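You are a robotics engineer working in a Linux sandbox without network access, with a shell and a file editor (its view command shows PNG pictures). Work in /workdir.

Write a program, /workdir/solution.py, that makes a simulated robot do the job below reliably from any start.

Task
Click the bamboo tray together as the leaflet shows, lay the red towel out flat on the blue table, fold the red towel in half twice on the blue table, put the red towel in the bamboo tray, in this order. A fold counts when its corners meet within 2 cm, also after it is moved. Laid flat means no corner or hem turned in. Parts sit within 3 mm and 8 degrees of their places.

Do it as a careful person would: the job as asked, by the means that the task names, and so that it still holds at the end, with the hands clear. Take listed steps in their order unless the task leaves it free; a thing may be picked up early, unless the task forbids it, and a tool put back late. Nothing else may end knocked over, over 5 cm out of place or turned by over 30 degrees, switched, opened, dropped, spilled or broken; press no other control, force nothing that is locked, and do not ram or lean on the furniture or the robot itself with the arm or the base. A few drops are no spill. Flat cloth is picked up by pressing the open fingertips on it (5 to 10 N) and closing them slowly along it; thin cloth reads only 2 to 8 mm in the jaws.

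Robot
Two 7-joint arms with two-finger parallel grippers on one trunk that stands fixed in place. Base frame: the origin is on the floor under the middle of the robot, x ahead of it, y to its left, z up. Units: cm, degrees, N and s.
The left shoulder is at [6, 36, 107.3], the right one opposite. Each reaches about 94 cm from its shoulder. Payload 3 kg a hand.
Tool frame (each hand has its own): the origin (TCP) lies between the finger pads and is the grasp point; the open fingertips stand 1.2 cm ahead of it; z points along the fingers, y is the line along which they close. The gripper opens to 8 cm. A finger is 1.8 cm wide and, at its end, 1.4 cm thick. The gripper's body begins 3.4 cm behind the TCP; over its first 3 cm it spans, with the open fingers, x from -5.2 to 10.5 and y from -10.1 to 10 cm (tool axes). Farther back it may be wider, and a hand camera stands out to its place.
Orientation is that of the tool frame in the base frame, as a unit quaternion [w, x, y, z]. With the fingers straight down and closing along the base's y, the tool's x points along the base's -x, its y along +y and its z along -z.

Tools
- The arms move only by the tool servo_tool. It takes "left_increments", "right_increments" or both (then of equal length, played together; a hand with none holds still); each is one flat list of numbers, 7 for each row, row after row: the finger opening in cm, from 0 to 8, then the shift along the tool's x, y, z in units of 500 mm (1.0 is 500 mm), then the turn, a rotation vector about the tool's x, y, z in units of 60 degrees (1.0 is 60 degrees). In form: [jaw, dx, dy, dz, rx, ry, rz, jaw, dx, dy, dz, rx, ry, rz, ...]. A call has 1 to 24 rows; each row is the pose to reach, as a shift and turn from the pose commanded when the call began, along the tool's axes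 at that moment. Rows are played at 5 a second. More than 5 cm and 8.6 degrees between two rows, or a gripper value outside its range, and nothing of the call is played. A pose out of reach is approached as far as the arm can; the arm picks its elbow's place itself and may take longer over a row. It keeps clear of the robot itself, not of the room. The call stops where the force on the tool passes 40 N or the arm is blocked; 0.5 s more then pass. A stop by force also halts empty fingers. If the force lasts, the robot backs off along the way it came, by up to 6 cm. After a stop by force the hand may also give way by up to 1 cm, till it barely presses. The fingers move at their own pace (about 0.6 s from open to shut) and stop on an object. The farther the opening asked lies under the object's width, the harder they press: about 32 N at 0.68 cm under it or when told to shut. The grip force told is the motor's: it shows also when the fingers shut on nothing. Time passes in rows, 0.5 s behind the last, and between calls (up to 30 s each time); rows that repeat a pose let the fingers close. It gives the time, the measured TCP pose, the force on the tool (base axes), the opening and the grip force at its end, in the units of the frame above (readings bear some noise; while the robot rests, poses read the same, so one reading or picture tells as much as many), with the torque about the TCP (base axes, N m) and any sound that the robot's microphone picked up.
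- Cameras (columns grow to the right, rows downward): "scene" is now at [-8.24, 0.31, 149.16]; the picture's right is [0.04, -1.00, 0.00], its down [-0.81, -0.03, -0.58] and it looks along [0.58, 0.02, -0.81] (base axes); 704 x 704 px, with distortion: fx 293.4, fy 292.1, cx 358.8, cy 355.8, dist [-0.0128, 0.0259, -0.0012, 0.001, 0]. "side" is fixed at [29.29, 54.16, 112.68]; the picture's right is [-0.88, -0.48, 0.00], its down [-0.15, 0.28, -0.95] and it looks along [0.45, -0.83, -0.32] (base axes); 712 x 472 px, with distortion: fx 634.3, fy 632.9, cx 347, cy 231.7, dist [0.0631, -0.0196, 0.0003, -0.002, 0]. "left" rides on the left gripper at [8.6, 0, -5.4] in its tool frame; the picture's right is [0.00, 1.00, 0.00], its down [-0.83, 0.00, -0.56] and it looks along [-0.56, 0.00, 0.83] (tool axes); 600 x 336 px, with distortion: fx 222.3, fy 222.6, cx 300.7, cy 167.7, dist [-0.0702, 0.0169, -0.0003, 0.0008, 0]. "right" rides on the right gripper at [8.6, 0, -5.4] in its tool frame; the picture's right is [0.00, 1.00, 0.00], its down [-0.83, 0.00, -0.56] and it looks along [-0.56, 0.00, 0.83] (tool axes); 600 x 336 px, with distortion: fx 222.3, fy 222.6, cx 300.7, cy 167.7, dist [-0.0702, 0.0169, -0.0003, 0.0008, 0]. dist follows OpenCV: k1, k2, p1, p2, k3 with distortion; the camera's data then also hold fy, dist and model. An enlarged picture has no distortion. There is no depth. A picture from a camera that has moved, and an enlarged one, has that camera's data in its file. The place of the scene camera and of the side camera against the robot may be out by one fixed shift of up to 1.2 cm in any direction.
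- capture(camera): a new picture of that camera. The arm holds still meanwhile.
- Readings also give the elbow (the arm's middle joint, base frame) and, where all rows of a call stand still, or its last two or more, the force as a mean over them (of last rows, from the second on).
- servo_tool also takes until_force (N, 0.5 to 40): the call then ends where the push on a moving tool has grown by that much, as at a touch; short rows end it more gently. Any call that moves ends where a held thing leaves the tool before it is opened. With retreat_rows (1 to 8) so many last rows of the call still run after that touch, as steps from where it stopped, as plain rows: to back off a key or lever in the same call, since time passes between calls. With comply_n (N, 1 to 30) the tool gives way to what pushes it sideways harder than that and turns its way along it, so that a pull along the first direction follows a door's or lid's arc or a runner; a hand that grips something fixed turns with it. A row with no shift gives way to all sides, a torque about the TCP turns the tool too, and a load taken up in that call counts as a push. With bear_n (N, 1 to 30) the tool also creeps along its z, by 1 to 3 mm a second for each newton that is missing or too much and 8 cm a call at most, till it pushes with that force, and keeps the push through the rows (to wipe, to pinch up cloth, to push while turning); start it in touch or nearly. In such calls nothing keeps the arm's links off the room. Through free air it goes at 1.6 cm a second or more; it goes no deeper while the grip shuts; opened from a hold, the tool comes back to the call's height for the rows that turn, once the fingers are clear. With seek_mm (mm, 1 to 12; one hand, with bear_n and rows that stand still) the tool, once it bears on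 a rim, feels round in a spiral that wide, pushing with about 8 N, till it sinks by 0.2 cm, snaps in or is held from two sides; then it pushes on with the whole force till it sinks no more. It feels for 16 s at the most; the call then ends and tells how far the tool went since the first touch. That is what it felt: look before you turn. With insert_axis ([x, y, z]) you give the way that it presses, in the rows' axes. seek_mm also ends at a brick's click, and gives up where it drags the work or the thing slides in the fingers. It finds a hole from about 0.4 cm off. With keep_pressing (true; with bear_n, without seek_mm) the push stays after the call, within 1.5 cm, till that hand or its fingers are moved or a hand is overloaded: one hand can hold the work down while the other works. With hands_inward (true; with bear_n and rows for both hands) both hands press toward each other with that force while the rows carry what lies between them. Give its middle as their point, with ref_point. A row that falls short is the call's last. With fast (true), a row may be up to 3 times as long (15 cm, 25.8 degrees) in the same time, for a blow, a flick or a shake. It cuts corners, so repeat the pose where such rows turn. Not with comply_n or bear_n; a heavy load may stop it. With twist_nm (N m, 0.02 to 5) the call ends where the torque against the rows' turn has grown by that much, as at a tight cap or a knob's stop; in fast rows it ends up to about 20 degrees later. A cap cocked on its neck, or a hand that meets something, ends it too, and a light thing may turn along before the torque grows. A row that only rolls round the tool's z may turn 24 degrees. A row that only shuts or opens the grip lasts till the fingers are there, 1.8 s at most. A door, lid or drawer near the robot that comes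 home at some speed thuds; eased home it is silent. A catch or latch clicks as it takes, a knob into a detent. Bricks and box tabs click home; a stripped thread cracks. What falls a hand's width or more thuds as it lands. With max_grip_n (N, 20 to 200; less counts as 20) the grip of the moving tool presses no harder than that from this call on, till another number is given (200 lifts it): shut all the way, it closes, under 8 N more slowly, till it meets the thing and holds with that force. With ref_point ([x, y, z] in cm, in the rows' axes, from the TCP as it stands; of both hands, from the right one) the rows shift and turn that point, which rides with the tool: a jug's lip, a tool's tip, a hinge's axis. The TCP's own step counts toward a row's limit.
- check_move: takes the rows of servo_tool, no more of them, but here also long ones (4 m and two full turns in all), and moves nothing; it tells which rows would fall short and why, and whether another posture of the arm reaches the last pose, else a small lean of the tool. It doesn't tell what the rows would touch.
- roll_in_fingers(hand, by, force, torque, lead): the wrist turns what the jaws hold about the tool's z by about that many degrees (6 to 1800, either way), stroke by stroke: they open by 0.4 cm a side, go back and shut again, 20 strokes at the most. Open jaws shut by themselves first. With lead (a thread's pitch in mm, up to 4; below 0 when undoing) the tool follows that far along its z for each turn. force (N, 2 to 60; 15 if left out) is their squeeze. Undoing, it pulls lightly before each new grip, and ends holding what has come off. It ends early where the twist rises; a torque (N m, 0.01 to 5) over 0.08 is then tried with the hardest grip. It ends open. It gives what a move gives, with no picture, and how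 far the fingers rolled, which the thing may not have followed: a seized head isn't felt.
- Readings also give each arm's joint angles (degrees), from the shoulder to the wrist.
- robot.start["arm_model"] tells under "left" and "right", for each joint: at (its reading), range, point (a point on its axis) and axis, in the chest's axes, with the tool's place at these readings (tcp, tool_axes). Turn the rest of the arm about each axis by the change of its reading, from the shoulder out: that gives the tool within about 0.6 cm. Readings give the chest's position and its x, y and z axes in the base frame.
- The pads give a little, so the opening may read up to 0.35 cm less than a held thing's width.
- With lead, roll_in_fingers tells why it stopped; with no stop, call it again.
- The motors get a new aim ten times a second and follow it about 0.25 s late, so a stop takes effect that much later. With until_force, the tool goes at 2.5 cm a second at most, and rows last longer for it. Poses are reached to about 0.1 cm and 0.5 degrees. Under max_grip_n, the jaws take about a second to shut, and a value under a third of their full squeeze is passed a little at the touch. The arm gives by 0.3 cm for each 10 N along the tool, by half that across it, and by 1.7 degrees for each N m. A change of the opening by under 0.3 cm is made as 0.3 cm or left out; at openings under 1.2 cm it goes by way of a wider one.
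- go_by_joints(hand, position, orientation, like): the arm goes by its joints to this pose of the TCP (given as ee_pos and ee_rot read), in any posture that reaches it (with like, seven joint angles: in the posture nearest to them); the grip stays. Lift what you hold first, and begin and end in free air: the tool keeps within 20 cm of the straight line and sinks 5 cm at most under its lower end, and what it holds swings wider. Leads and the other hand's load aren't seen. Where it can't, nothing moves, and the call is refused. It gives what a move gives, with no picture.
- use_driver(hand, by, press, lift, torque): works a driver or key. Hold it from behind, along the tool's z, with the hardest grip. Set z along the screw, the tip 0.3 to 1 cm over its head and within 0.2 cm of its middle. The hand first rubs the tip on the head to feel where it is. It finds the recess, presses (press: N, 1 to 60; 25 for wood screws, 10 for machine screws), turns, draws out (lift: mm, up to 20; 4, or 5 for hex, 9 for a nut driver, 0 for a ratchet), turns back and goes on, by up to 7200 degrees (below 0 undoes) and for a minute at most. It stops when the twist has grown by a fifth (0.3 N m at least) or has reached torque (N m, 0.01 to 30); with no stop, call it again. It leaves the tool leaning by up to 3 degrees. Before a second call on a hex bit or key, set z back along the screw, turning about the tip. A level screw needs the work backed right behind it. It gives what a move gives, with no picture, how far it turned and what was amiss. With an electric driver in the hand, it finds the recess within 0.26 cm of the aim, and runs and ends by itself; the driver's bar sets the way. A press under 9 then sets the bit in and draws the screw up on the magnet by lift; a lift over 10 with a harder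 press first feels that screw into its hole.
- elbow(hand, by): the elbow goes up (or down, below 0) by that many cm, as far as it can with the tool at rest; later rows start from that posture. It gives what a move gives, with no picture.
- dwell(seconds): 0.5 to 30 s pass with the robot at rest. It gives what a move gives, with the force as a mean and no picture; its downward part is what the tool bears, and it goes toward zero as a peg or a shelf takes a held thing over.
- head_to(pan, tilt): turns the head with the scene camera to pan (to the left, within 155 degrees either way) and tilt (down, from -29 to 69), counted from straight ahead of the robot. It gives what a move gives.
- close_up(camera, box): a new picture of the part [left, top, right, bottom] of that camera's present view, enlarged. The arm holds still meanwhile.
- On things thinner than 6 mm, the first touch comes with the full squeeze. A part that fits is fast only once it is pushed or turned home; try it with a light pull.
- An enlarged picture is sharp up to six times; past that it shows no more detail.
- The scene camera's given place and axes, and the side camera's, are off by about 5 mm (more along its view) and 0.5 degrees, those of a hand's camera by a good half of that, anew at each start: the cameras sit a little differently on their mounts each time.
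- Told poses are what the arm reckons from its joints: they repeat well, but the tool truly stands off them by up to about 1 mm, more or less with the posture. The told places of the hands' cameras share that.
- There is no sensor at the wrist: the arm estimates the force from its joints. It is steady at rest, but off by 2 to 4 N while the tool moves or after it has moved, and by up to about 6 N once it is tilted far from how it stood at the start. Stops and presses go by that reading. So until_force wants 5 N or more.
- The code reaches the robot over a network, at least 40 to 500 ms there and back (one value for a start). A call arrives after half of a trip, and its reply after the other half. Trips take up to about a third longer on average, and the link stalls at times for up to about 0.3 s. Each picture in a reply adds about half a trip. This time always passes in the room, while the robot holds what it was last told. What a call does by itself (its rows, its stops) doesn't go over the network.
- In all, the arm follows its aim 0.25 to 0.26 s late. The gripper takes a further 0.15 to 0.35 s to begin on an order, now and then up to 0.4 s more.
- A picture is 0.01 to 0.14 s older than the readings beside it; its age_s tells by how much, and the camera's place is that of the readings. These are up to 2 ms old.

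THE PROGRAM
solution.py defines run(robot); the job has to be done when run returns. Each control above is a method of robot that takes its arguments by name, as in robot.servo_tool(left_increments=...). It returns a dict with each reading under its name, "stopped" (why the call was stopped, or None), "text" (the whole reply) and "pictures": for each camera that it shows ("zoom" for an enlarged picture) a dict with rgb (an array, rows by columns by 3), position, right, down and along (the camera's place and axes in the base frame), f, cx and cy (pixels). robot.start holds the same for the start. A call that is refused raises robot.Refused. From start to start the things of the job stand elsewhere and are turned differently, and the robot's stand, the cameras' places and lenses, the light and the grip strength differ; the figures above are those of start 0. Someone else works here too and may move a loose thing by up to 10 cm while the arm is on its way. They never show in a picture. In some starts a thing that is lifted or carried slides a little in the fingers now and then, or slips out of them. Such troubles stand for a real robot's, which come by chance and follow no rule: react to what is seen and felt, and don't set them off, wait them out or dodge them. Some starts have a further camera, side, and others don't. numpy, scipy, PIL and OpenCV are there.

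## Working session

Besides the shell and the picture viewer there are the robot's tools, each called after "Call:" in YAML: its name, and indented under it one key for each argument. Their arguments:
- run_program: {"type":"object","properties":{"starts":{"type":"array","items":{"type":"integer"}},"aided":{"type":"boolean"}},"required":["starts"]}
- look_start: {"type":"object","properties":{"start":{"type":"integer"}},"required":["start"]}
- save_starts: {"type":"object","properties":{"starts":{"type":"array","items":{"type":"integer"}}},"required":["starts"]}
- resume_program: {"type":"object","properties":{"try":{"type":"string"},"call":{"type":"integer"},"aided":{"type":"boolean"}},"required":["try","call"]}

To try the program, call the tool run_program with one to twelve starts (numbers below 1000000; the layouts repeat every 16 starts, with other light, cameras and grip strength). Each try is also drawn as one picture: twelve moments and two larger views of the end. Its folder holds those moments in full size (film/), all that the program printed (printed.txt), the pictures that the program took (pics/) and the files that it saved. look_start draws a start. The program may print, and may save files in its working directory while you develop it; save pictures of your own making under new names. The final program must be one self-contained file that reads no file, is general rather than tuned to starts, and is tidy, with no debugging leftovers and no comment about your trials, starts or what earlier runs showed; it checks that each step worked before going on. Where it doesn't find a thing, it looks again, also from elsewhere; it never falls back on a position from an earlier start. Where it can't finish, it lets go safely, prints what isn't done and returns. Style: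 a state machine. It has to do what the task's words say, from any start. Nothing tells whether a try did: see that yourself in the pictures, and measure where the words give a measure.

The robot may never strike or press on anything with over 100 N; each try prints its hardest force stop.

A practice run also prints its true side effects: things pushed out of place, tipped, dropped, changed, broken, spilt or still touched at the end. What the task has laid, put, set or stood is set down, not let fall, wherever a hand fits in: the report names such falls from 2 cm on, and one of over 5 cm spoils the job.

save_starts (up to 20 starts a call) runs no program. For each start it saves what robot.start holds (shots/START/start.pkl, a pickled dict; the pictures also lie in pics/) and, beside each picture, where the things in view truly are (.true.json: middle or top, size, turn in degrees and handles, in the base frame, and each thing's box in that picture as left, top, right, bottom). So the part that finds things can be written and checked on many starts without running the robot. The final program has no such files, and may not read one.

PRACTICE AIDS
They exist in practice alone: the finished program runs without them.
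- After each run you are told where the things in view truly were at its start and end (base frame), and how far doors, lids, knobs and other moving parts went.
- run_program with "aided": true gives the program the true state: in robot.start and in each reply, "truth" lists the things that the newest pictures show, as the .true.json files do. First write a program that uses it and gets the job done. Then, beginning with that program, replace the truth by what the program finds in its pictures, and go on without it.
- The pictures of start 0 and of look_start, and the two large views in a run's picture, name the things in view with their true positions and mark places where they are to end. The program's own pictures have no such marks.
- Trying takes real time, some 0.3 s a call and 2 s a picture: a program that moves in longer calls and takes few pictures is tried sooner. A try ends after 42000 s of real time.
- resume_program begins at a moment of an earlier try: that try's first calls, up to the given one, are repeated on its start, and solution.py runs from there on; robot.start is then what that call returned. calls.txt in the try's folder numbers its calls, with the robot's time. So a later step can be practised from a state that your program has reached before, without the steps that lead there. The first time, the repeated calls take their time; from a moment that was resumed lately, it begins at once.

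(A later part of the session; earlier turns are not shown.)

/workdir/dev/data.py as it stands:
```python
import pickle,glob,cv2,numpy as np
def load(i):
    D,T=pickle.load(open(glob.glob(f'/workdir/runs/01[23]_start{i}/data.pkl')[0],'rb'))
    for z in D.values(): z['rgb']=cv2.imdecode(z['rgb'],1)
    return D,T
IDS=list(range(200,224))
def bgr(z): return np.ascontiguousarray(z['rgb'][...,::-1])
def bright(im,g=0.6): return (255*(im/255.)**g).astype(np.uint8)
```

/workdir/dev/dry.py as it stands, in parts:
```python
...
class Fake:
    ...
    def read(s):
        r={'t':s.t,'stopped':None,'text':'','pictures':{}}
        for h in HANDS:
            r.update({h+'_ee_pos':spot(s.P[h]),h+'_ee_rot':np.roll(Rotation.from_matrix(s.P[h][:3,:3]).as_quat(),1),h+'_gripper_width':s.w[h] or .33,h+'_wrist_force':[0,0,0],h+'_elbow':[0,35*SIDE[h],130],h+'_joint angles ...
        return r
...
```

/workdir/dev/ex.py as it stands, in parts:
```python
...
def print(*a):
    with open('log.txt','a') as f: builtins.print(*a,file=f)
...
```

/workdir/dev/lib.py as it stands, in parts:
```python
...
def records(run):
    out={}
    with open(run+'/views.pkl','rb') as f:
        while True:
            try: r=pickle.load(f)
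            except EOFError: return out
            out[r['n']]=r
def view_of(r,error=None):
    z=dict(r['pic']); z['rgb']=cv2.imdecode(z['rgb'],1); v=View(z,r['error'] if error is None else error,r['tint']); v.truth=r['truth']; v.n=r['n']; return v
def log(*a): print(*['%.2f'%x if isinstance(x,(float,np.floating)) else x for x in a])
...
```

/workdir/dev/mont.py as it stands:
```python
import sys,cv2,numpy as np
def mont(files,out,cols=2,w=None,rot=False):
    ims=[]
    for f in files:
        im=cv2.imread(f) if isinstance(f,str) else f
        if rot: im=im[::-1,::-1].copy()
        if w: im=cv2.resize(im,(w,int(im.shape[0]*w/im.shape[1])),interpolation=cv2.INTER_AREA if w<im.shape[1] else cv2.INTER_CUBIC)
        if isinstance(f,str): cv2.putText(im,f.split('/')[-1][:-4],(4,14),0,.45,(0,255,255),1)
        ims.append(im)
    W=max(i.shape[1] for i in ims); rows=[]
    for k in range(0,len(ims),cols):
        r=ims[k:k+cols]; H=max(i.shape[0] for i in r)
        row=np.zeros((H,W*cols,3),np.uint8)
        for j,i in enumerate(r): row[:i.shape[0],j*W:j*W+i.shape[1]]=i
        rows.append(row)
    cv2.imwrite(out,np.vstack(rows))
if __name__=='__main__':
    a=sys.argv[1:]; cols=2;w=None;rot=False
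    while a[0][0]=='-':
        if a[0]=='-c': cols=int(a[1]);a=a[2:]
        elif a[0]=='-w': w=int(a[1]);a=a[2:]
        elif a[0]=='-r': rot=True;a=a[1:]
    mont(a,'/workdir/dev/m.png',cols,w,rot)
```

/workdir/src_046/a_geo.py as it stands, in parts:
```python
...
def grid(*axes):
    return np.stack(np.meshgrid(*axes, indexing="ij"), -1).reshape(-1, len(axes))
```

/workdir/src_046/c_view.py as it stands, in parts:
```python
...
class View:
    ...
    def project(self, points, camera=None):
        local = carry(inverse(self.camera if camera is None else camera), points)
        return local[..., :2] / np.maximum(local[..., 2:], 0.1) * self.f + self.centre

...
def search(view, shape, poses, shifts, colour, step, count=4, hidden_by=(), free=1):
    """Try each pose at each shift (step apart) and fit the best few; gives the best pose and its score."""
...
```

View /workdir/runs/046_start403/film.png

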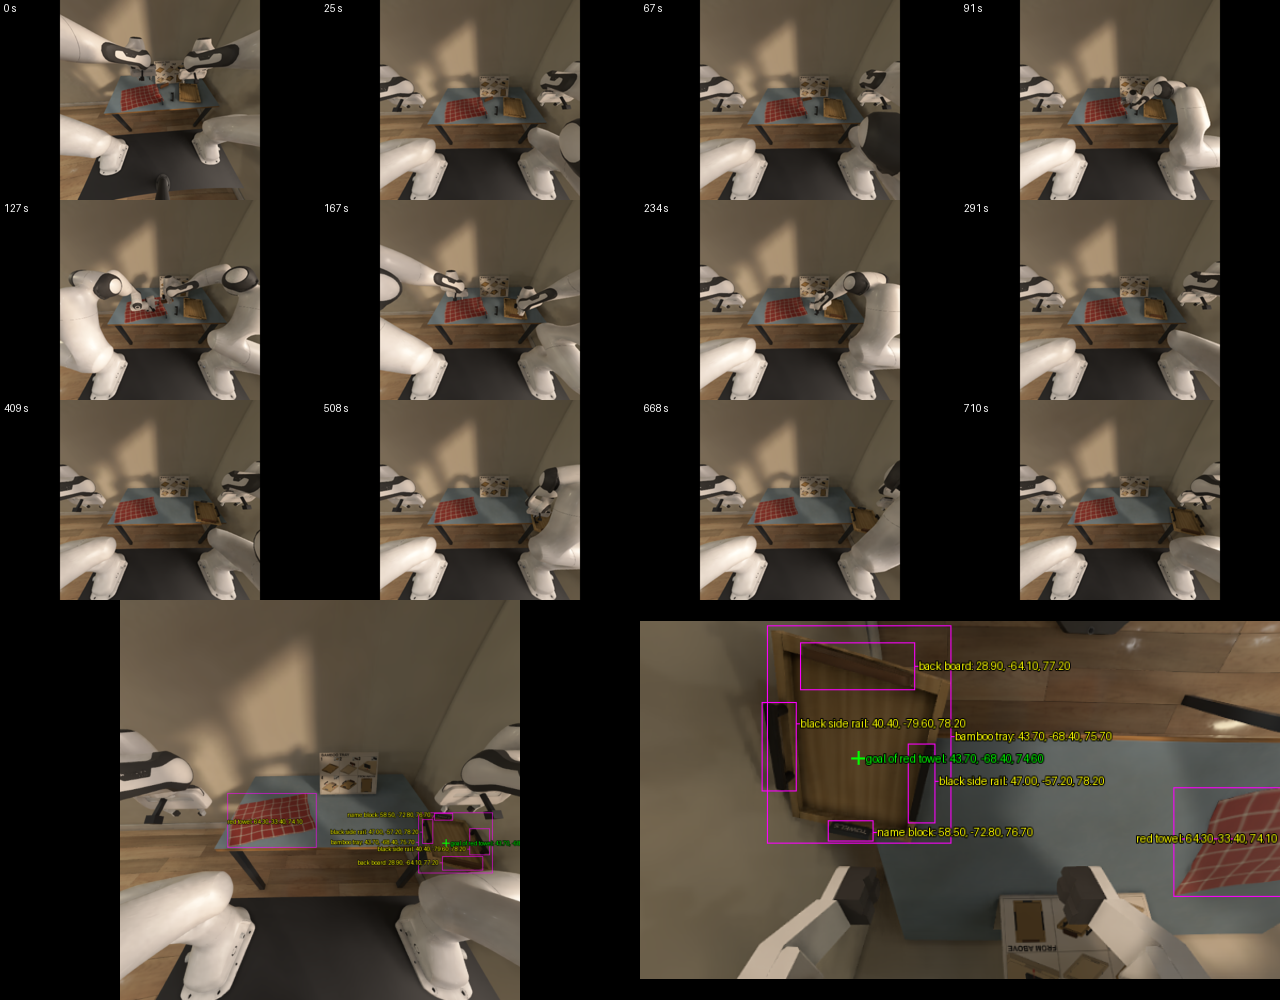

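```bash
cd /workdir; sed -n 1,226p runs/046_start403/log.txt | grep -vE "seen|low |eased|slid |swung|left holds|right holds" | cut -c1-210
```

```text
   0.0 variant 0
   0.0 == look_round 0 0
   2.4 table 0.77 [40.7  -7.14 74.  ] tray 1.36
   2.4 == calibrate 0 0
  20.8   tray in view 2 1.63 [ 2.2  -0.44 -0.91] err [ 0.18 -0.14 -0.07] yaw -0.4 tilt 0/0.0
  20.8 calibrated [-0.34  0.04  0.07 -0.14 -0.02  0.21] [0.92 0.9  0.93 0.9 ] err [-0.04  0.13 -0.07] yaw -0.6 tilt 0/0.0
  26.6      ! joints [] [] [('left', [34.96, 49.94, 108.03], [0, -46, -22, 155, -17, 70, -10]), ('right', [35.02, -50.01, 108.06], [-26, -42, 0, 155, 0, 67, -26])]
  26.6 scene [ 0.08  0.54  1.22 -0.33  0.13  1.  ] [0.85 0.86] [40.48 -4.95 74.  ]
  26.6 == find_parts 0 0
  26.6   tray in view 7 1.58 [ 0.08  0.06 -0.09] err [ 0.03  0.18 -0.07] yaw -0.7 tilt 0/0.0
  26.6 == draw_tray_near 0 0
  26.6   effort 0.24
  26.6   slide [ 64.52 -40.63  74.  ] [ 62.52 -40.63  74.  ] 0.01
  38.8   tray in view 9 1.69 [-0.06 -0.    0.1 ] err [-0.1   0.12 -0.07] yaw -0.5 tilt 0/0.0
  51.0   tray in view 10 1.65 [-0.15  0.   -0.57] err [-0.17  0.03 -0.07] yaw -0.1 tilt 0/0.0
  51.0 == pick 0 0
  51.0   grasp 0.58 room 2.93 3.60 [ 78.71 -10.03  78.7 ] [  7.87 -13.93   0.  ] 99.80
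  56.7   close 11 1.65 [ 0.16  0.05 -0.14] err [-0.06 -0.06  0.  ] yaw 0.3 tilt 0/0.0
  56.7   grasp 0.58 room 3.04 3.60 [78.59 -9.92 78.7 ] [  7.83 -13.95   0.  ] 99.55
  63.0   gripped 1.15 29.00 [-0.1  0.   1.3]
  64.2      ! {} ['stopped in row 4 (right hand): the held thing left the tool; the commanded pose is now the measured one'] [('right', array([2.01, 0.09]))] [('right', [77.62, -10.42, 85.72], [-3, 50, 28, 86, 
  64.2 TROUBLE what the hand held has slipped out of it
  64.2 == recover 0 0
  64.2 == find_again 0 0
  68.9      ! joints [] [] [('left', [34.97, 49.9, 108.03], [0, -46, -22, 155, -17, 70, -10]), ('right', [34.99, -50.01, 107.98], [-26, -42, 0, 156, 0, 67, -26])]
  68.9   tray in view 12 1.59 [ 0.16  0.07 -0.19] err [-0.01  0.1  -0.07] yaw -0.3 tilt 0/0.0
  74.1   near 13 (np.float64(1.59), array([78.55, -8.56, 74.6 ]), np.True_, 'err [-0.05 -0.    0.22] yaw 0.6 tilt 90/90.0')
  74.1 == pick 0 0
  74.1   grasp 16.50 room -1.06 7.20 [80.3  -5.49 75.66] [-19.07  -6.04   0.  ] -94.74
  79.2   close 14 1.58 [-0.07  0.   -0.  ] err [-0.12 -0.    0.09] yaw 0.5 tilt 90/90.0
  79.2   grasp 15.80 room -0.97 7.20 [80.2  -5.6  75.66] [-19.07  -6.03   0.  ] -94.73
  79.2 == shove 0 0
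  90.8   shoved [80.93 -7.88 75.2 ] [-11.   0.   0.] [70.75 -7.5  75.64] [ 3.3  0.4 16.8]
  91.9      ! {} [] [('right', array([1.23, 0.82]))] [('right', [70.01, -7.8, 83.54], [0, 42, 22, 106, -49, 16, 42])]
  91.9 == find_again 0 0
  96.7      ! joints [] [] [('left', [34.99, 49.9, 108.04], [0, -46, -22, 155, -17, 70, -10]), ('right', [35.03, -50.04, 108.0], [-26, -42, 0, 155, 0, 67, -26])]
  96.7   tray in view 15 1.59 [ 0.17  0.06 -0.18] err [-0.    0.09 -0.07] yaw -0.3 tilt 0/0.0
 101.9   near 16 (np.float64(1.56), array([69.17, -9.79, 74.6 ]), np.True_, 'err [-0.09 -0.    0.07] yaw -0.4 tilt 90/90.0')
 101.9 == pick 0 0
 101.9   grasp 0.03 room 2.86 7.20 [70.72 -7.69 75.35] [ 0. -0.  0.] -60.06
 106.1   close 17 1.60 [-0.06  0.    0.  ] err [-0.14 -0.    0.01] yaw -0.3 tilt 90/90.0
 106.1   grasp 0.03 room 2.87 7.20 [70.72 -7.77 75.35] [ 0. -0.  0.] -59.85
 112.7   gripped 5.12 28.70 [0.6 0.3 0.7]
 114.2 == stand_up 0 0
 142.5 == align 0 0
 146.7   tray in view 18 1.60 [ 0.09  0.08 -0.04] err [-0.08  0.11 -0.07] yaw -0.2 tilt 0/0.0
 150.8   held 19 0.88 [ 0.17 -0.04 -0.18  0.1 ] before err [-0.19 -0.01 -0.1 ] yaw -0.3 tilt 0/0.3 after err [-0.02  0.03  0.08] yaw -0.3 tilt 0/0.2
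 150.8 == insert 0 0
 163.0   home [ 0.47  0.08 -0.04 -0.02 -0.1  -0.59] [-3.8 -2.5 10.5]
 166.9   seated 20 err [-0.48  0.1  -0.  ] yaw -1.2 tilt 0/0.0 err [-0.11 -0.23 -0.07] yaw -1.2 tilt 0/0.0
 166.9 == find_parts 1 0
 175.6      ! joints [] [] [('left', [34.86, 49.92, 107.98], [-3, -46, -20, 155, -16, 69, -12]), ('right', [35.01, -49.97, 108.0], [-26, -42, 0, 155, 0, 67, -26])]
 175.6   tray in view 21 1.57 [0.14 0.41 0.64] err [ 0.04  0.18 -0.07] yaw -0.5 tilt 0/0.0
 175.6 == draw_tray_near 1 0
 175.6   effort 0.01
 175.6 == pick 1 0
 175.6   grasp 0.01 room 5.24 3.60 [50.74 -4.52 77.7 ] [0. 0. 0.] -28.63
 185.0   close 23 1.26 [ 0.01 -0.02  1.02] err [ 0.15 -0.05 -0.1 ] yaw 0.5 tilt 1/0.0
 185.0   grasp 0.01 room 5.23 3.60 [50.76 -4.53 77.7 ] [0. 0. 0.] -27.59
 191.5   gripped 1.22 28.90 [-0.9  0.4 -0.8]
 193.0 == align 1 0
 197.4   tray in view 24 1.61 [0.05 0.36 0.79] err [-0.06  0.14 -0.07] yaw -0.4 tilt 0/0.0
 201.4   held 25 0.85 [ 0.08 -0.01 -0.02 -0.06] before err [ 0.14 -0.08 -0.15] yaw -0.3 tilt 1/0.1 after err [ 0.07 -0.09 -0.13] yaw -0.3 tilt 1/0.2
 201.4 == insert 1 0
 213.2   home [0.51 0.09 0.1  0.21 0.4  0.04] [-5.8  2.  10.9]
 217.5   seated 26 err [ 0.66 -0.08 -0.  ] yaw 0.6 tilt 0/0.0 err [-0.13 -0.42 -0.07] yaw 0.6 tilt 0/0.0
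 217.5 == find_parts 2 0
 222.0      ! joints [] [] [('left', [34.84, 49.97, 107.98], [-3, -46, -20, 155, -16, 69, -12]), ('right', [35.04, -49.98, 108.0], [-26, -42, 0, 155, 0, 67, -26])]
 222.0   tray in view 27 1.54 [ 0.14  0.53 -1.27] err [ 0.    0.12 -0.07] yaw -0.7 tilt 0/0.0
 222.0 == draw_tray_near 2 0
 222.0   effort 0.00
 222.0 == pick 2 0
 222.0   grasp 0.01 room 1.25 3.60 [ 58.21 -18.97  75.35] [ 0. -0.  0.] -28.75
 228.8   close 29 1.31 [ 0.05 -0.   -0.01] err [ 0.08  0.07 -0.08] yaw -0.5 tilt 94/94.0
 228.8   grasp 0.01 room 1.25 3.60 [ 58.27 -18.96  75.35] [ 0. -0.  0.] -28.55
 235.0   gripped 1.15 29.50 [ 1.8 -0.1 -0.8]
 236.5 == stand_up 2 0
 264.5 == align 2 0
 269.9   tray in view 30 1.54 [ 0.03  0.5  -1.14] err [-0.1   0.08 -0.07] yaw -0.5 tilt 0/0.0
 273.9   held 31 0.72 [ 0.04 -0.04  0.62 -0.46] before err [-0.11 -0.02  0.25] yaw 0.2 tilt 3/0.0 after err [-0.09  0.02 -0.38] yaw 0.2 tilt 3/0.5
 273.9 == insert 2 0
 279.6   pressed 12 [-0.15 -0.03  0.41  0.12  0.54 -0.36] [-0.3  0.1 12.4]
 281.5      ! {'bear_n': 22} ['heard: snap'] [] 
 281.5   pressed 22 [-0.2  -0.03  0.53  0.21  0.3  -0.36] [-5.3  1.8 22.5]
 284.7      ! {} [] [('right', array([1.04, 0.11]))] [('right', [59.62, -52.9, 86.55], [-38, 22, 20, 124, -14, 36, 4])]
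 285.8   seated 32 err [0.05 0.09 0.05] yaw -0.6 tilt 0/0.0 err [ 0.    0.06 -0.07] yaw -0.6 tilt 0/0.0
 285.8 == find_parts 3 0
 289.8      ! joints [] [] [('left', [35.05, 50.11, 107.96], [-2, -45, -22, 155, -16, 69, -12]), ('right', [35.02, -50.03, 107.96], [-27, -42, 1, 156, 1, 67, -26])]
 289.8   tray in view 33 1.56 [ 0.01  0.06 -0.09] err [ 0.01  0.12 -0.07] yaw -0.7 tilt 0/0.0
 289.8 == draw_towel_aside 3 0
 289.8   towel 38 1.02 [48.69 34.72 47.54 35.17] [5.   1.31 8.75 3.94] 0.75
 300.4     down [(np.float64(0.19), np.float64(4.3))] 
 304.1     bore [(array([64.51, 56.92, 74.18]), np.float64(3.8), 1.34)]
 305.1 == find_parts 3 0
 307.8   tray in view 39 1.57 [-0.    0.09 -0.09] err [ 0.    0.15 -0.07] yaw -0.7 tilt 0/0.0
 307.8 == draw_tray_near 3 0
 307.8   effort 0.00
 307.8 == pick 3 0
 307.8   grasp 0.22 room 3.95 3.60 [69.93  2.81 75.51] [  0.27 -10.     0.  ] -29.69
 314.8   close 41 1.27 [ 0.02  0.   -0.02] err [-0.02  0.07 -0.14] yaw -0.2 tilt 94/94.0
 314.8   grasp 0.22 room 3.95 3.60 [69.89  2.81 75.51] [ 0.32 -9.99  0.  ] -29.44
 321.0   gripped 1.12 29.40 [-0.9 -1.  -0.8]
 322.5 == stand_up 3 0
 350.7 == align 3 0
 354.9   tray in view 42 1.52 [-0.1   0.04  0.03] err [-0.09  0.1  -0.07] yaw -0.6 tilt 0/0.0
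 357.6      ! {} ['heard: thud', 'stopped in row 6 (right hand): the held thing left the tool; the commanded pose is now the measured one'] [] 
 357.6 TROUBLE what the hand held has slipped out of it
 357.6 == recover 3 0
 357.6 == find_again 3 0
 366.1      ! joints [] [] [('left', [35.03, 49.97, 107.99], [-6, -44, -17, 155, -13, 68, -14]), ('right', [35.01, -49.96, 108.03], [-26, -42, 0, 155, 0, 67, -26])]
 366.1   tray in view 43 1.58 [ 0.11  0.04 -0.12] err [ 0.02  0.14 -0.07] yaw -0.7 tilt 0/0.0
 370.4   near 44 (np.float64(1.07), array([ 63.86, -34.43,  75.6 ]), np.True_, 'err [-0.13  0.07 -0.02] yaw -2.3 tilt 94/94.0')
 370.4 == pick 3 0
 370.4   grasp 6.23 room -0.29 3.60 [ 62.33 -30.91  75.95] [ 0. -0.  0.] -20.46
 374.9   close 45 1.15 [-0.02 -0.01 -0.18] err [-0.06  0.06 -0.2 ] yaw 0.2 tilt 94/94.0
 374.9   grasp 7.58 room -0.52 3.60 [ 64.49 -31.68  75.95] [ 0. -0.  0.] -16.98
 374.9 == shove 3 0
 384.2   shoved [ 64.49 -31.68  76.38] [-3.5  -6.06  0.  ] [ 61.23 -37.67  76.45] [3.7 1.5 4.7]
 385.2 == find_again 3 0
 387.9   tray in view 46 1.39 [ 2.37  6.47 -2.03] err [ 0.02  0.12 -0.07] yaw -0.6 tilt 0/0.0
 392.2   near 47 (np.float64(1.17), array([ 60.55, -40.44,  75.6 ]), np.True_, 'err [-0.13  0.07 -0.13] yaw 0.2 tilt 94/94.0')
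 392.2 == pick 3 0
 392.2   grasp 7.11 room -0.46 3.60 [ 61.31 -37.55  75.95] [ 0. -0.  0.] -13.22
 396.5   close 48 1.07 [ 0.07 -0.   -0.01] err [-0.06  0.07 -0.14] yaw 0.4 tilt 94/94.0
 396.5   grasp 7.14 room -0.46 3.60 [ 61.24 -37.54  75.95] [ 0. -0.  0.] -13.05
 396.5 == shove 3 0
 405.8   shoved [ 61.24 -37.54  76.38] [-3.5  -6.06  0.  ] [ 57.89 -43.35  76.47] [1.7 4.3 4.8]
 407.0 == find_again 3 0
 410.3      ! joints [] [] [('left', [35.0, 49.99, 108.04], [-6, -44, -17, 155, -13, 68, -14]), ('right', [35.01, -50.06, 108.05], [-26, -42, 0, 155, 0, 67, -26])]
 410.3   tray in view 49 1.36 [1.51 6.27 1.28] err [ 0.16  0.14 -0.07] yaw -0.3 tilt 0/0.0
 414.6   near 50 (np.float64(1.13), array([ 57.39, -46.08,  75.6 ]), np.True_, 'err [-0.13  0.06 -0.15] yaw -0.4 tilt 94/94.0')
 414.6 == pick 3 0
 414.6   grasp 6.98 room -0.44 3.60 [ 58.08 -43.16  75.95] [ 0. -0.  0.] -5.54
 419.2   close 51 1.07 [ 0.05  0.   -0.  ] err [-0.08  0.06 -0.15] yaw -0.3 tilt 94/94.0
 419.2   grasp 6.92 room -0.43 3.60 [ 58.03 -43.14  75.95] [ 0. -0.  0.] -5.51
 419.2 == shove 3 0
 428.5   shoved [ 58.03 -43.14  76.38] [-3.5  -6.06  0.  ] [ 54.63 -49.1   76.45] [1.5 3.8 5. ]
 429.6 == find_again 3 0
 431.6   tray in view 52 1.24 [ 2.61  6.46 -3.76] err [ 0.18  0.15 -0.07] yaw -0.1 tilt 0/0.0
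 435.9   near 53 (np.float64(1.13), array([ 53.88, -51.9 ,  75.6 ]), np.True_, 'err [-0.13  0.07 -0.1 ] yaw -0.3 tilt 94/94.0')
 435.9 == pick 3 0
 435.9   grasp 6.84 room -0.42 3.60 [ 54.77 -49.04  75.95] [ 0. -0.  0.] -2.38
 440.4   close 54 1.06 [ 0.08 -0.   -0.01] err [-0.05  0.07 -0.13] yaw -0.2 tilt 94/94.0
 440.4   grasp 6.99 room -0.44 3.60 [ 54.68 -49.04  75.95] [ 0. -0.  0.] -2.17
 440.4 == shove 3 0
 449.7   shoved [ 54.68 -49.04  76.38] [-3.5  -6.06  0.  ] [ 51.37 -54.9   76.45] [2.3 4.3 5.7]
 450.7 == find_again 3 0
 452.8   tray in view 55 1.21 [  3.93   6.14 -13.66] err [ 0.1   0.18 -0.07] yaw -0.7 tilt 0/0.0
 457.2   near 56 (np.float64(1.21), array([ 49.88, -57.26,  75.6 ]), np.True_, 'err [-0.14  0.07 -0.1 ] yaw 0.2 tilt 94/94.0')
 457.2 == pick 3 0
 457.2   grasp 6.02 room -0.30 3.60 [ 51.41 -54.68  75.95] [ 0. -0.  0.] -8.42
 461.5   close 57 1.07 [ 0.07 -0.01  0.  ] err [-0.07  0.06 -0.18] yaw 0.2 tilt 94/94.0
 461.5   grasp 6.55 room -0.38 3.60 [ 51.31 -54.71  75.95] [ 0. -0.  0.] -8.36
 461.5 == shove 3 0
 470.9   shoved [ 51.31 -54.71  76.38] [-5.36 -4.5   0.  ] [ 46.09 -58.94  76.44] [0.4 6.  6.5]
 471.9 == find_again 3 0
 474.0   tray in view 58 1.25 [-0.45  5.69 13.95] err [ 0.25  0.21 -0.07] yaw -0.8 tilt 0/0.0
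 478.3   near 59 (np.float64(1.07), array([ 45.91, -61.39,  75.6 ]), np.True_, 'err [-0.09  0.09  0.22] yaw 2.6 tilt 94/94.0')
 478.3 == pick 3 0
 478.3   grasp 4.61 room -0.10 3.60 [ 46.65 -58.49  75.95] [ 0. -0.  0.] 14.52
 482.8   close 60 1.26 [ 0.05 -0.02  0.16] err [-0.11  0.07 -0.11] yaw 0.3 tilt 94/94.0
 482.8   grasp 6.62 room -0.39 3.60 [ 46.63 -58.83  75.95] [ 0. -0.  0.] 12.66
 482.8 == shove 3 0
 490.3      ! {'bear_n': 6} ['stopped in row 6 (right hand): the force on the tool passed its limit at 44 N (the readings are from after the'] [] 
 490.3   shoved [ 46.63 -58.83  76.38] [ 3.5  -6.06  0.  ] [ 46.96 -59.12  76.46] [-1.3  2.7  1. ]
 491.4 == find_again 3 0
 493.5   tray in view 61 1.30 [-0.02 -0.02 -0.04] err [ 0.23  0.19 -0.07] yaw -0.8 tilt 0/0.0
 497.8   near 62 (np.float64(1.06), array([ 45.95, -61.4 ,  75.6 ]), np.True_, 'err [-0.13  0.09  0.23] yaw 2.7 tilt 94/94.0')
 497.8 == pick 3 0
 497.8   grasp 4.58 room -0.10 3.60 [ 46.69 -58.5   75.95] [ 0. -0.  0.] 14.64
 502.2   close 63 1.26 [ 0.11 -0.02  0.17] err [-0.1   0.07 -0.07] yaw 0.2 tilt 94/94.0
 502.2   grasp 6.37 room -0.35 3.60 [ 46.64 -58.8   75.95] [ 0. -0.  0.] 12.53
 502.2 == shove 3 0
 509.8      ! {'bear_n': 6} ['stopped in row 6 (right hand): the force on the tool passed its limit at 40 N (the readings are from after the'] [] 
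 509.8   shoved [ 46.64 -58.8   76.38] [ 3.5  -6.06  0.  ] [ 46.86 -59.07  76.45] [-3.   0.5  2.2]
 510.8 == find_again 3 0
 512.9   tray in view 64 1.27 [-0.01 -0.01 -0.07] err [ 0.24  0.2  -0.07] yaw 0.1 tilt 0/0.0
 517.3   near 65 (np.float64(1.04), array([ 45.94, -61.38,  75.6 ]), np.True_, 'err [-0.12  0.09  0.25] yaw 2.7 tilt 94/94.0')
 517.3 == pick 3 0
 517.3   grasp 4.44 room -0.08 3.60 [ 46.69 -58.48  75.95] [ 0. -0.  0.] 14.58
 521.7   close 66 1.24 [ 0.07 -0.02  0.17] err [-0.12  0.07 -0.09] yaw 0.2 tilt 94/94.0
 521.7   grasp 6.52 room -0.37 3.60 [ 46.65 -58.82  75.95] [ 0. -0.  0.] 12.55
 521.7 == shove 3 0
 531.0   shoved [ 46.65 -58.82  76.38] [ 3.5  -6.06  0.  ] [ 50.13 -64.92  76.13] [-0.7  0.1  2.9]
 532.0 == find_again 3 0
 534.1   tray in view 67 1.23 [-0.02 -0.   -0.04] err [ 0.23  0.21 -0.07] yaw 0.2 tilt 0/0.0
 538.5   near 68 (np.float64(1.17), array([ 48.43, -66.02,  75.6 ]), np.True_, 'err [-0.17  0.07 -0.11] yaw 0.2 tilt 94/94.0')
 538.5 == pick 3 0
 538.5   grasp 1.50 room 0.46 3.60 [ 49.29 -63.16  75.95] [ 0. -0.  0.] 15.30
 543.3   close 69 1.29 [ 0.09 -0.    0.02] err [-0.09  0.06 -0.17] yaw -0.0 tilt 94/94.0
 543.3   grasp 1.39 room 0.51 3.60 [ 49.2  -63.19  75.95] [ 0. -0.  0.] 15.14
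 549.5   gripped 1.15 28.40 [0.1 1.3 0.2]
 551.1 == stand_up 3 0
 579.7 == align 3 0
 585.5   tray in view 70 1.34 [-0.32 -0.12  0.15] err [-0.07  0.09 -0.07] yaw 0.4 tilt 0/0.0
 589.7   held 71 0.75 [ 0.15 -0.1   0.11 -0.04] before err [-0.23 -0.09 -0.13] yaw -0.6 tilt 0/0.3 after err [-0.08  0.01 -0.24] yaw -0.6 tilt 0/0.2
 589.7 == insert 3 0
 595.9      ! {'bear_n': 12} ['heard: snap'] [] 
 595.9   pressed 12 [-0.04 -0.    0.35  0.02 -0.22  0.07] [-4.2  2.5 11.8]
 599.8   seated 72 err [-0.06  0.07  0.05] yaw -0.6 tilt 0/0.0 err [-0.01  0.1  -0.07] yaw 0.4 tilt 0/0.0
 599.8 == clear_table 4 0
```

```bash
cd /workdir; grep -A4 "shoved" runs/0[2-4]*/log.txt | grep -E "shoved|tray in view" | cut -c1-170 | sed 's/runs\///; s/\/log.txt//' | head -70; ls runs/046_start403 runs/046_start403/film; grep -nE "^ *(19[0-9]|2[0-1][0-9])\b" runs/046_start403/calls.txt | cut -c1-120 | head -40
```

```text
022_start15: 235.1   shoved [ 52.59 -31.28  75.78] [1.22 6.89 0.  ] [ 53.87 -24.46  75.46] [ 0.8 -3.2  8.9]
022_start15- 238.8   tray in view 30 1.56 [-0.01 -0.55  1.  ] err [-0.04 -0.14 -0.07] yaw -0.4 tilt 0/0.0
022_start3:  87.9   shoved [80.87 -8.11 75.2 ] [-6.58 -2.39  0.  ] [ 74.4  -10.44  75.23] [1.7 2.7 6.6]
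022_start3-  93.5   tray in view 15 1.60 [ 0.08  0.   -0.11] err [ 0.09 -0.02 -0.07] yaw 0.1 tilt 0/0.0
022_start9: 108.9   shoved [ 73.97 -20.72  75.8 ] [-3.5  -6.06  0.  ] [ 71.5  -25.19  75.88] [ 0.  -1.7 -0.3]
022_start9- 113.3   tray in view 15 1.60 [-0.09 -0.03  0.09] err [-0.09  0.09 -0.07] yaw 0.1 tilt 0/0.0
022_start9: 137.5   shoved [ 73.3  -23.68  75.8 ] [-5.36 -4.5   0.  ] [ 69.61 -26.8   75.88] [ 0.9 -1.7  0.1]
022_start9- 143.1   tray in view 18 1.60 [-0.09 -0.03  0.1 ] err [-0.09  0.09 -0.07] yaw 0.1 tilt 0/0.0
022_start9: 167.6   shoved [ 71.79 -25.17  75.8 ] [-4.  0.  0.] [ 68.   -25.05  75.86] [ 2.3 -1.9  6.8]
022_start9- 173.6   tray in view 21 1.58 [-0.08 -0.03  0.09] err [-0.09  0.09 -0.07] yaw 0.1 tilt 0/0.0
033_start317: 184.8   shoved [ 62.83 -12.93  75.78] [-3.5   6.06  0.  ] [59.49 -6.84 75.73] [ 2.3 -1.3 10.2]
033_start317- 190.2   tray in view 27 1.57 [-0.08  0.53 -1.11] err [-0.04  0.1  -0.07] yaw 0.1 tilt 0/0.0
038_start365: 245.2   shoved [ 64.44 -12.62  75.78] [-3.5   6.06  0.  ] [61.01 -6.58 75.5 ] [ 2.2 -1.7  7.1]
038_start365- 254.5   tray in view 33 1.52 [-0.14  0.13 -0.27] err [-0.15  0.07 -0.07] yaw -0.3 tilt 0/0.0
044_start394: 114.7   shoved [58.06 -6.52 77.5 ] [-3.76  1.37  0.  ] [58.17 -6.57 76.91] [-1.9 -0.7  0.4]
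044_start394- 120.6   tray in view 16 1.63 [ 0.03 -0.1   0.15] 
045_start389: 104.1   shoved [ 56.73 -24.05  77.5 ] [5.36 4.5  0.  ] [ 56.79 -24.03  76.95] [2.1 0.5 0.1]
045_start389- 108.0   tray in view 19 1.68 [ 0.1   0.03 -0.02] err [ 0.06 -0.02 -0.07] yaw -0.1 tilt 0/0.0
046_start403:  90.8   shoved [80.93 -7.88 75.2 ] [-11.   0.   0.] [70.75 -7.5  75.64] [ 3.3  0.4 16.8]
046_start403-  96.7   tray in view 15 1.59 [ 0.17  0.06 -0.18] err [-0.    0.09 -0.07] yaw -0.3 tilt 0/0.0
046_start403: 384.2   shoved [ 64.49 -31.68  76.38] [-3.5  -6.06  0.  ] [ 61.23 -37.67  76.45] [3.7 1.5 4.7]
046_start403- 387.9   tray in view 46 1.39 [ 2.37  6.47 -2.03] err [ 0.02  0.12 -0.07] yaw -0.6 tilt 0/0.0
046_start403: 405.8   shoved [ 61.24 -37.54  76.38] [-3.5  -6.06  0.  ] [ 57.89 -43.35  76.47] [1.7 4.3 4.8]
046_start403- 410.3   tray in view 49 1.36 [1.51 6.27 1.28] err [ 0.16  0.14 -0.07] yaw -0.3 tilt 0/0.0
046_start403: 428.5   shoved [ 58.03 -43.14  76.38] [-3.5  -6.06  0.  ] [ 54.63 -49.1   76.45] [1.5 3.8 5. ]
046_start403- 431.6   tray in view 52 1.24 [ 2.61  6.46 -3.76] err [ 0.18  0.15 -0.07] yaw -0.1 tilt 0/0.0
046_start403: 449.7   shoved [ 54.68 -49.04  76.38] [-3.5  -6.06  0.  ] [ 51.37 -54.9   76.45] [2.3 4.3 5.7]
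046_start403- 452.8   tray in view 55 1.21 [  3.93   6.14 -13.66] err [ 0.1   0.18 -0.07] yaw -0.7 tilt 0/0.0
046_start403: 470.9   shoved [ 51.31 -54.71  76.38] [-5.36 -4.5   0.  ] [ 46.09 -58.94  76.44] [0.4 6.  6.5]
046_start403- 474.0   tray in view 58 1.25 [-0.45  5.69 13.95] err [ 0.25  0.21 -0.07] yaw -0.8 tilt 0/0.0
046_start403: 490.3   shoved [ 46.63 -58.83  76.38] [ 3.5  -6.06  0.  ] [ 46.96 -59.12  76.46] [-1.3  2.7  1. ]
046_start403- 493.5   tray in view 61 1.30 [-0.02 -0.02 -0.04] err [ 0.23  0.19 -0.07] yaw -0.8 tilt 0/0.0
046_start403: 509.8   shoved [ 46.64 -58.8   76.38] [ 3.5  -6.06  0.  ] [ 46.86 -59.07  76.45] [-3.   0.5  2.2]
046_start403- 512.9   tray in view 64 1.27 [-0.01 -0.01 -0.07] err [ 0.24  0.2  -0.07] yaw 0.1 tilt 0/0.0
046_start403: 531.0   shoved [ 46.65 -58.82  76.38] [ 3.5  -6.06  0.  ] [ 50.13 -64.92  76.13] [-0.7  0.1  2.9]
046_start403- 534.1   tray in view 67 1.23 [-0.02 -0.   -0.04] err [ 0.23  0.21 -0.07] yaw 0.2 tilt 0/0.0
runs/046_start403:
calls.txt
film
film.png
held.pkl
log.txt
pics
printed.txt
seat.pkl
solution.py
views.pkl

runs/046_start403/film:
00_0s.png
01_25s.png
02_67s.png
03_91s.png
04_127s.png
05_167s.png
06_234s.png
07_291s.png
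08_409s.png
09_508s.png
10_668s.png
11_710s.png
190:190 345.7 s servo_tool
191:191 347.0 s servo_tool
192:192 348.2 s servo_tool
193:193 350.7 s servo_tool
194:194 353.8 s servo_tool
195:195 354.9 s dwell
196:196 355.1 s close_up
197:197 357.6 s servo_tool
198:198 360.9 s servo_tool
199:199 366.1 s go_by_joints
200:200 366.3 s close_up
201:201 369.2 s servo_tool
202:202 370.4 s dwell
203:203 370.6 s close_up
204:204 373.7 s servo_tool
205:205 374.9 s dwell
206:206 375.0 s close_up
207:207 377.5 s servo_tool
208:208 380.7 s servo_tool
209:209 384.2 s servo_tool
210:210 385.2 s servo_tool
211:211 387.9 s servo_tool
212:212 388.1 s close_up
213:213 391.0 s servo_tool
214:214 392.2 s dwell
215:215 392.4 s close_up
216:216 395.3 s servo_tool
217:217 396.5 s dwell
218:218 396.6 s close_up
219:219 399.1 s servo_tool
```

```bash
cd /workdir/dev; cat > sh1.py <<'E'
from lib import *
R=records('/workdir/runs/046_start403')
ims=[]
for n in (44,45,48,63,70,73):
    v=view_of(R[n]); im=bright(v.rgb[...,::-1],.6); ims.append(cv2.resize(im,(640,int(640*im.shape[0]/im.shape[1]))))
H=max(i.shape[0] for i in ims)
ims=[cv2.copyMakeBorder(i,0,H-i.shape[0],0,0,0) for i in ims]
cv2.imwrite('m.png',np.vstack([np.hstack(ims[:3]),np.hstack(ims[3:])]))
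r=R[45]; print([ (t['name'],t.get('centre'),t.get('turn')) for t in r['truth'] if 'tray' in t['name'] or 'rail' in t['name']]); print(r.keys())
E
python3 sh1.py
```

```text
[('bamboo tray', [62.2, -41.4, 75.7], None), ('black side rail', [64.2, -32.7, 75.4], None), ('black side rail', [59.7, -52.8, 78.2], None), ('bamboo tray', None, None)]
dict_keys(['n', 't', 'camera', 'pic', 'error', 'tint', 'truth', 'pose', 'width'])
```

View /workdir/dev/m.png

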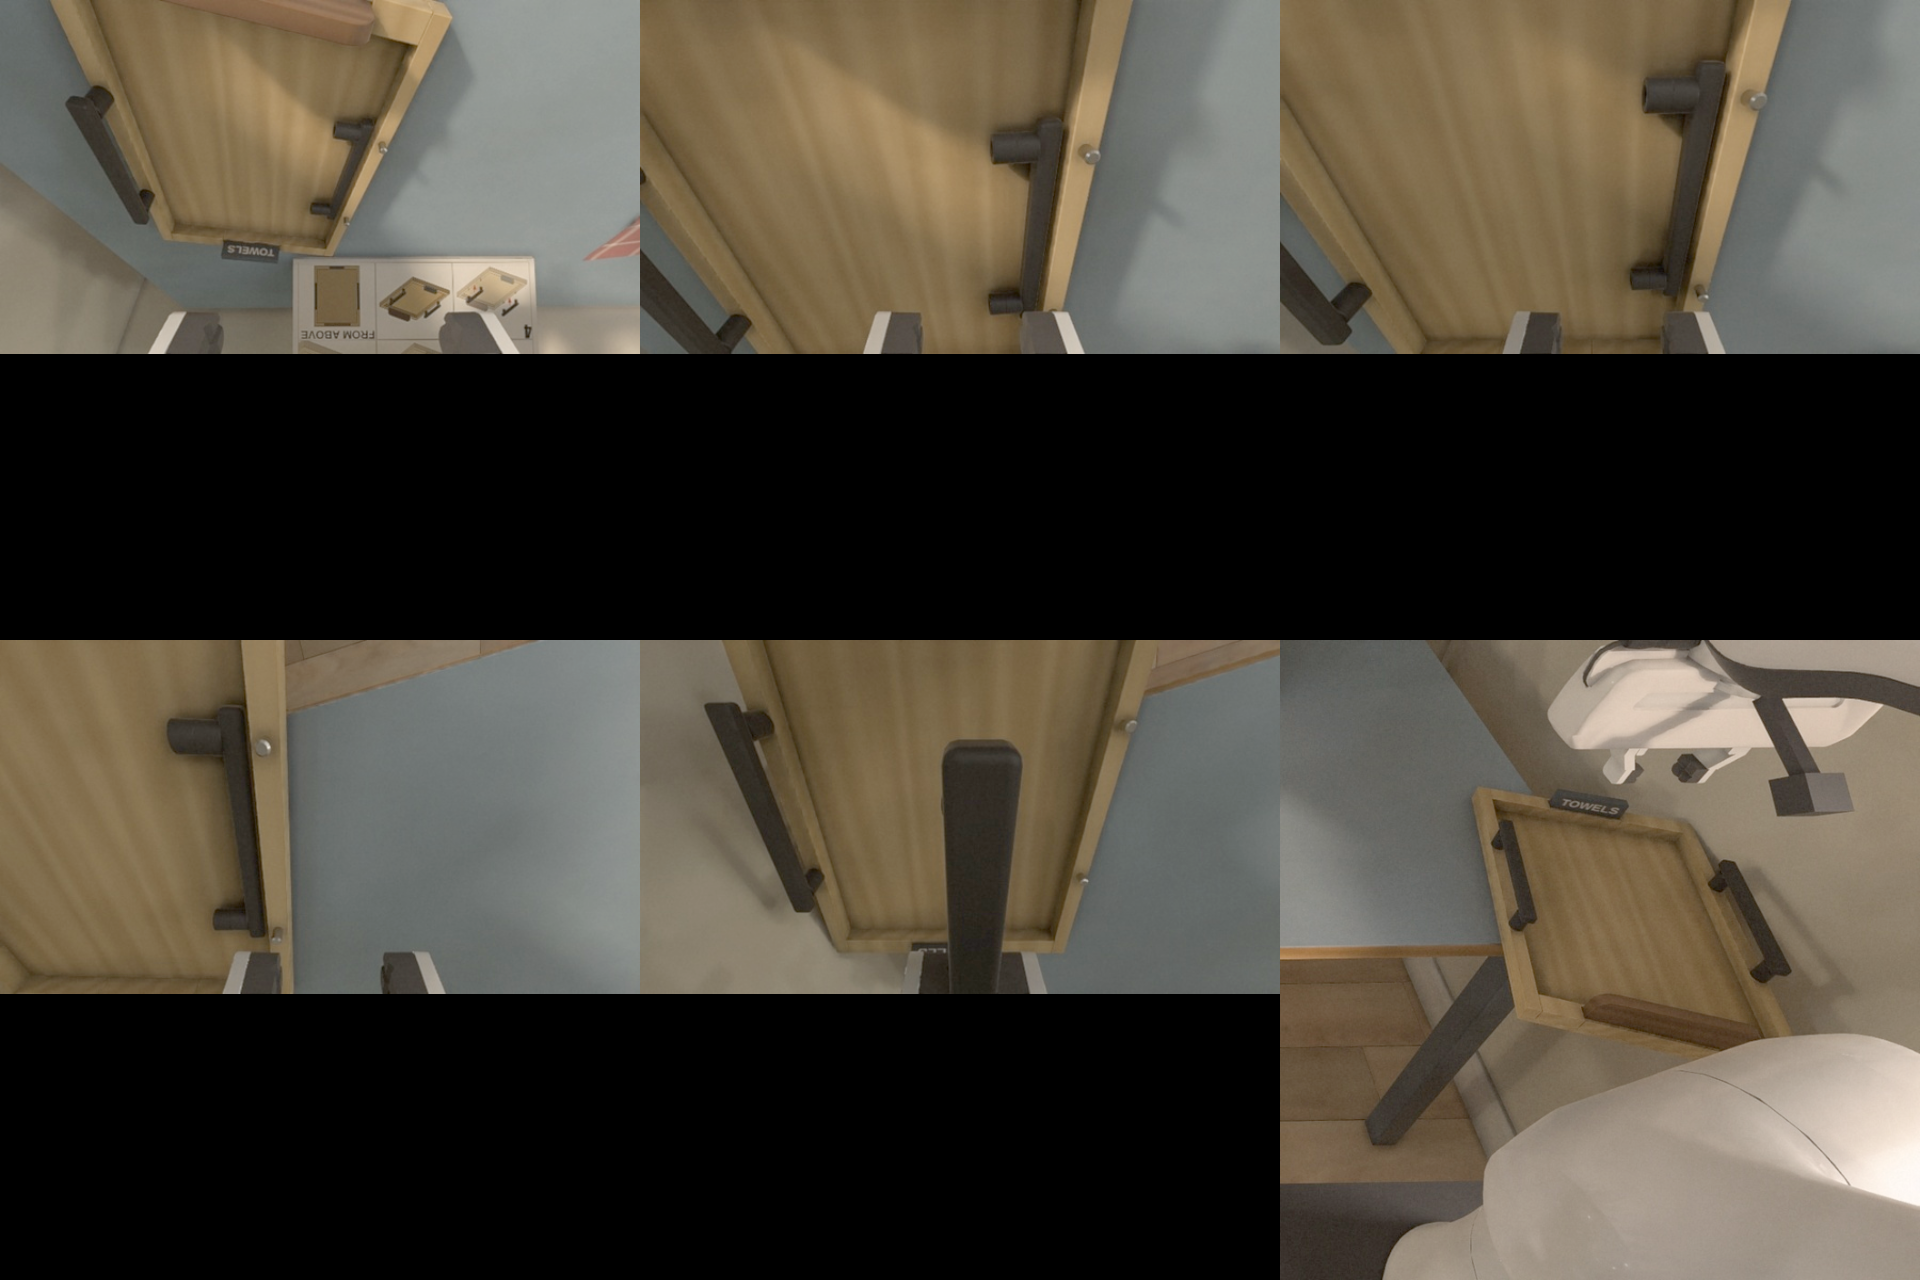

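```bash
cd /workdir; grep -H "TROUBLE a hand was stopped" runs/0*/log.txt | grep -v 046_start403 | cut -c1-200 | sed 's/runs\///; s/\/log.txt//' | tail -20; cd dev; cat > wl.py <<'E'
from lib import *
ims=[]
for s in (400,401,404,408,413,415):
    R=records('/workdir/runs/046_start%d'%s); n=min(R); v=view_of(R[n]); im=bright(v.rgb[...,::-1],.6).copy()
    t=[t for t in v.truth if t['name']=='blue table']
    import re
    m=re.search(r'scene .*\[ *([\d.]+) +(-?[\d.]+) +74',open('/workdir/runs/046_start%d/log.txt'%s).read()); x0,y0=float(m[1]),float(m[2])
    for side in (-1,1):
        pts=grid(np.arange(x0-20,x0+90,3.),[y0+side*80],[0.,74.])
        for p in v.project(pts): cv2.circle(im,tuple(map(int,p)),2,(0,255,0),-1)
    ims.append(cv2.resize(im,(640,400)))
cv2.imwrite('m.png',np.vstack([np.hstack(ims[:3]),np.hstack(ims[3:])]))
E
python3 wl.py
```

```text
022_start4: 527.9 TROUBLE a hand was stopped on its way: stopped in row 4 (right hand): the force on the tool passed its limit at 61 N (the readings are from after the stop); the commande
027_start256: 484.5 TROUBLE a hand was stopped on its way: stopped in row 12 (right hand): the arm was blocked; the commanded pose is now the measured one
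027_start256: 494.7 TROUBLE a hand was stopped on its way: stopped in row 12 (right hand): the arm was blocked; the commanded pose is now the measured one
027_start263: 459.2 TROUBLE a hand was stopped on its way: stopped in row 12 (left hand): the arm was blocked (arm near the other arm); the commanded pose is now the measured one
027_start263: 536.4 TROUBLE a hand was stopped on its way: stopped in row 12 (left hand): the arm was blocked (arm near the other arm); the commanded pose is now the measured one
027_start263: 558.9 TROUBLE a hand was stopped on its way: stopped in row 12 (left hand): the arm was blocked (arm near the other arm); the commanded pose is now the measured one
027_start263: 581.7 TROUBLE a hand was stopped on its way: stopped in row 12 (left hand): the arm was blocked (arm near the other arm); the commanded pose is now the measured one
027_start263: 604.3 TROUBLE a hand was stopped on its way: stopped in row 12 (left hand): the arm was blocked (arm near the other arm); the commanded pose is now the measured one
027_start263: 626.6 TROUBLE a hand was stopped on its way: stopped in row 12 (left hand): the arm was blocked (arm near the other arm); the commanded pose is now the measured one
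027_start265: 683.3 TROUBLE a hand was stopped on its way: stopped in row 2 (right hand): the arm was blocked (forearm on something outside); the commanded pose is now the measured one
027_start265: 689.1 TROUBLE a hand was stopped on its way: stopped in row 3 (right hand): the arm was blocked (forearm on something outside); the commanded pose is now the measured one
030_start285: 495.9 TROUBLE a hand was stopped on its way: stopped in row 9 (right hand): the arm was blocked; the commanded pose is now the measured one
030_start285: 498.4 TROUBLE a hand was stopped on its way: stopped in row 3 (right hand): the arm was blocked (forearm on something outside); the commanded pose is now the measured one
030_start285: 500.9 TROUBLE a hand was stopped on its way: stopped in row 3 (right hand): the arm was blocked (forearm on something outside); the commanded pose is now the measured one
030_start285: 503.0 TROUBLE a hand was stopped on its way: stopped in row 3 (right hand): the arm was blocked (forearm on something outside); the commanded pose is now the measured one
030_start285: 507.1 TROUBLE a hand was stopped on its way: stopped in row 3 (right hand): the arm was blocked; the commanded pose is now the measured one
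030_start285: 510.8 TROUBLE a hand was stopped on its way: stopped in row 2 (right hand): the arm was blocked (forearm on something outside); the commanded pose is now the measured one
030_start285: 514.8 TROUBLE a hand was stopped on its way: stopped in row 2 (right hand): the arm was blocked (forearm on something outside); the commanded pose is now the measured one
030_start285: 518.2 TROUBLE a hand was stopped on its way: stopped in row 3 (right hand): the arm was blocked; the commanded pose is now the measured one
035_start345: 580.9 TROUBLE a hand was stopped on its way: stopped in row 13 (right hand): the force on the tool passed its limit at 71 N (the readings are from after the stop); the comma
```

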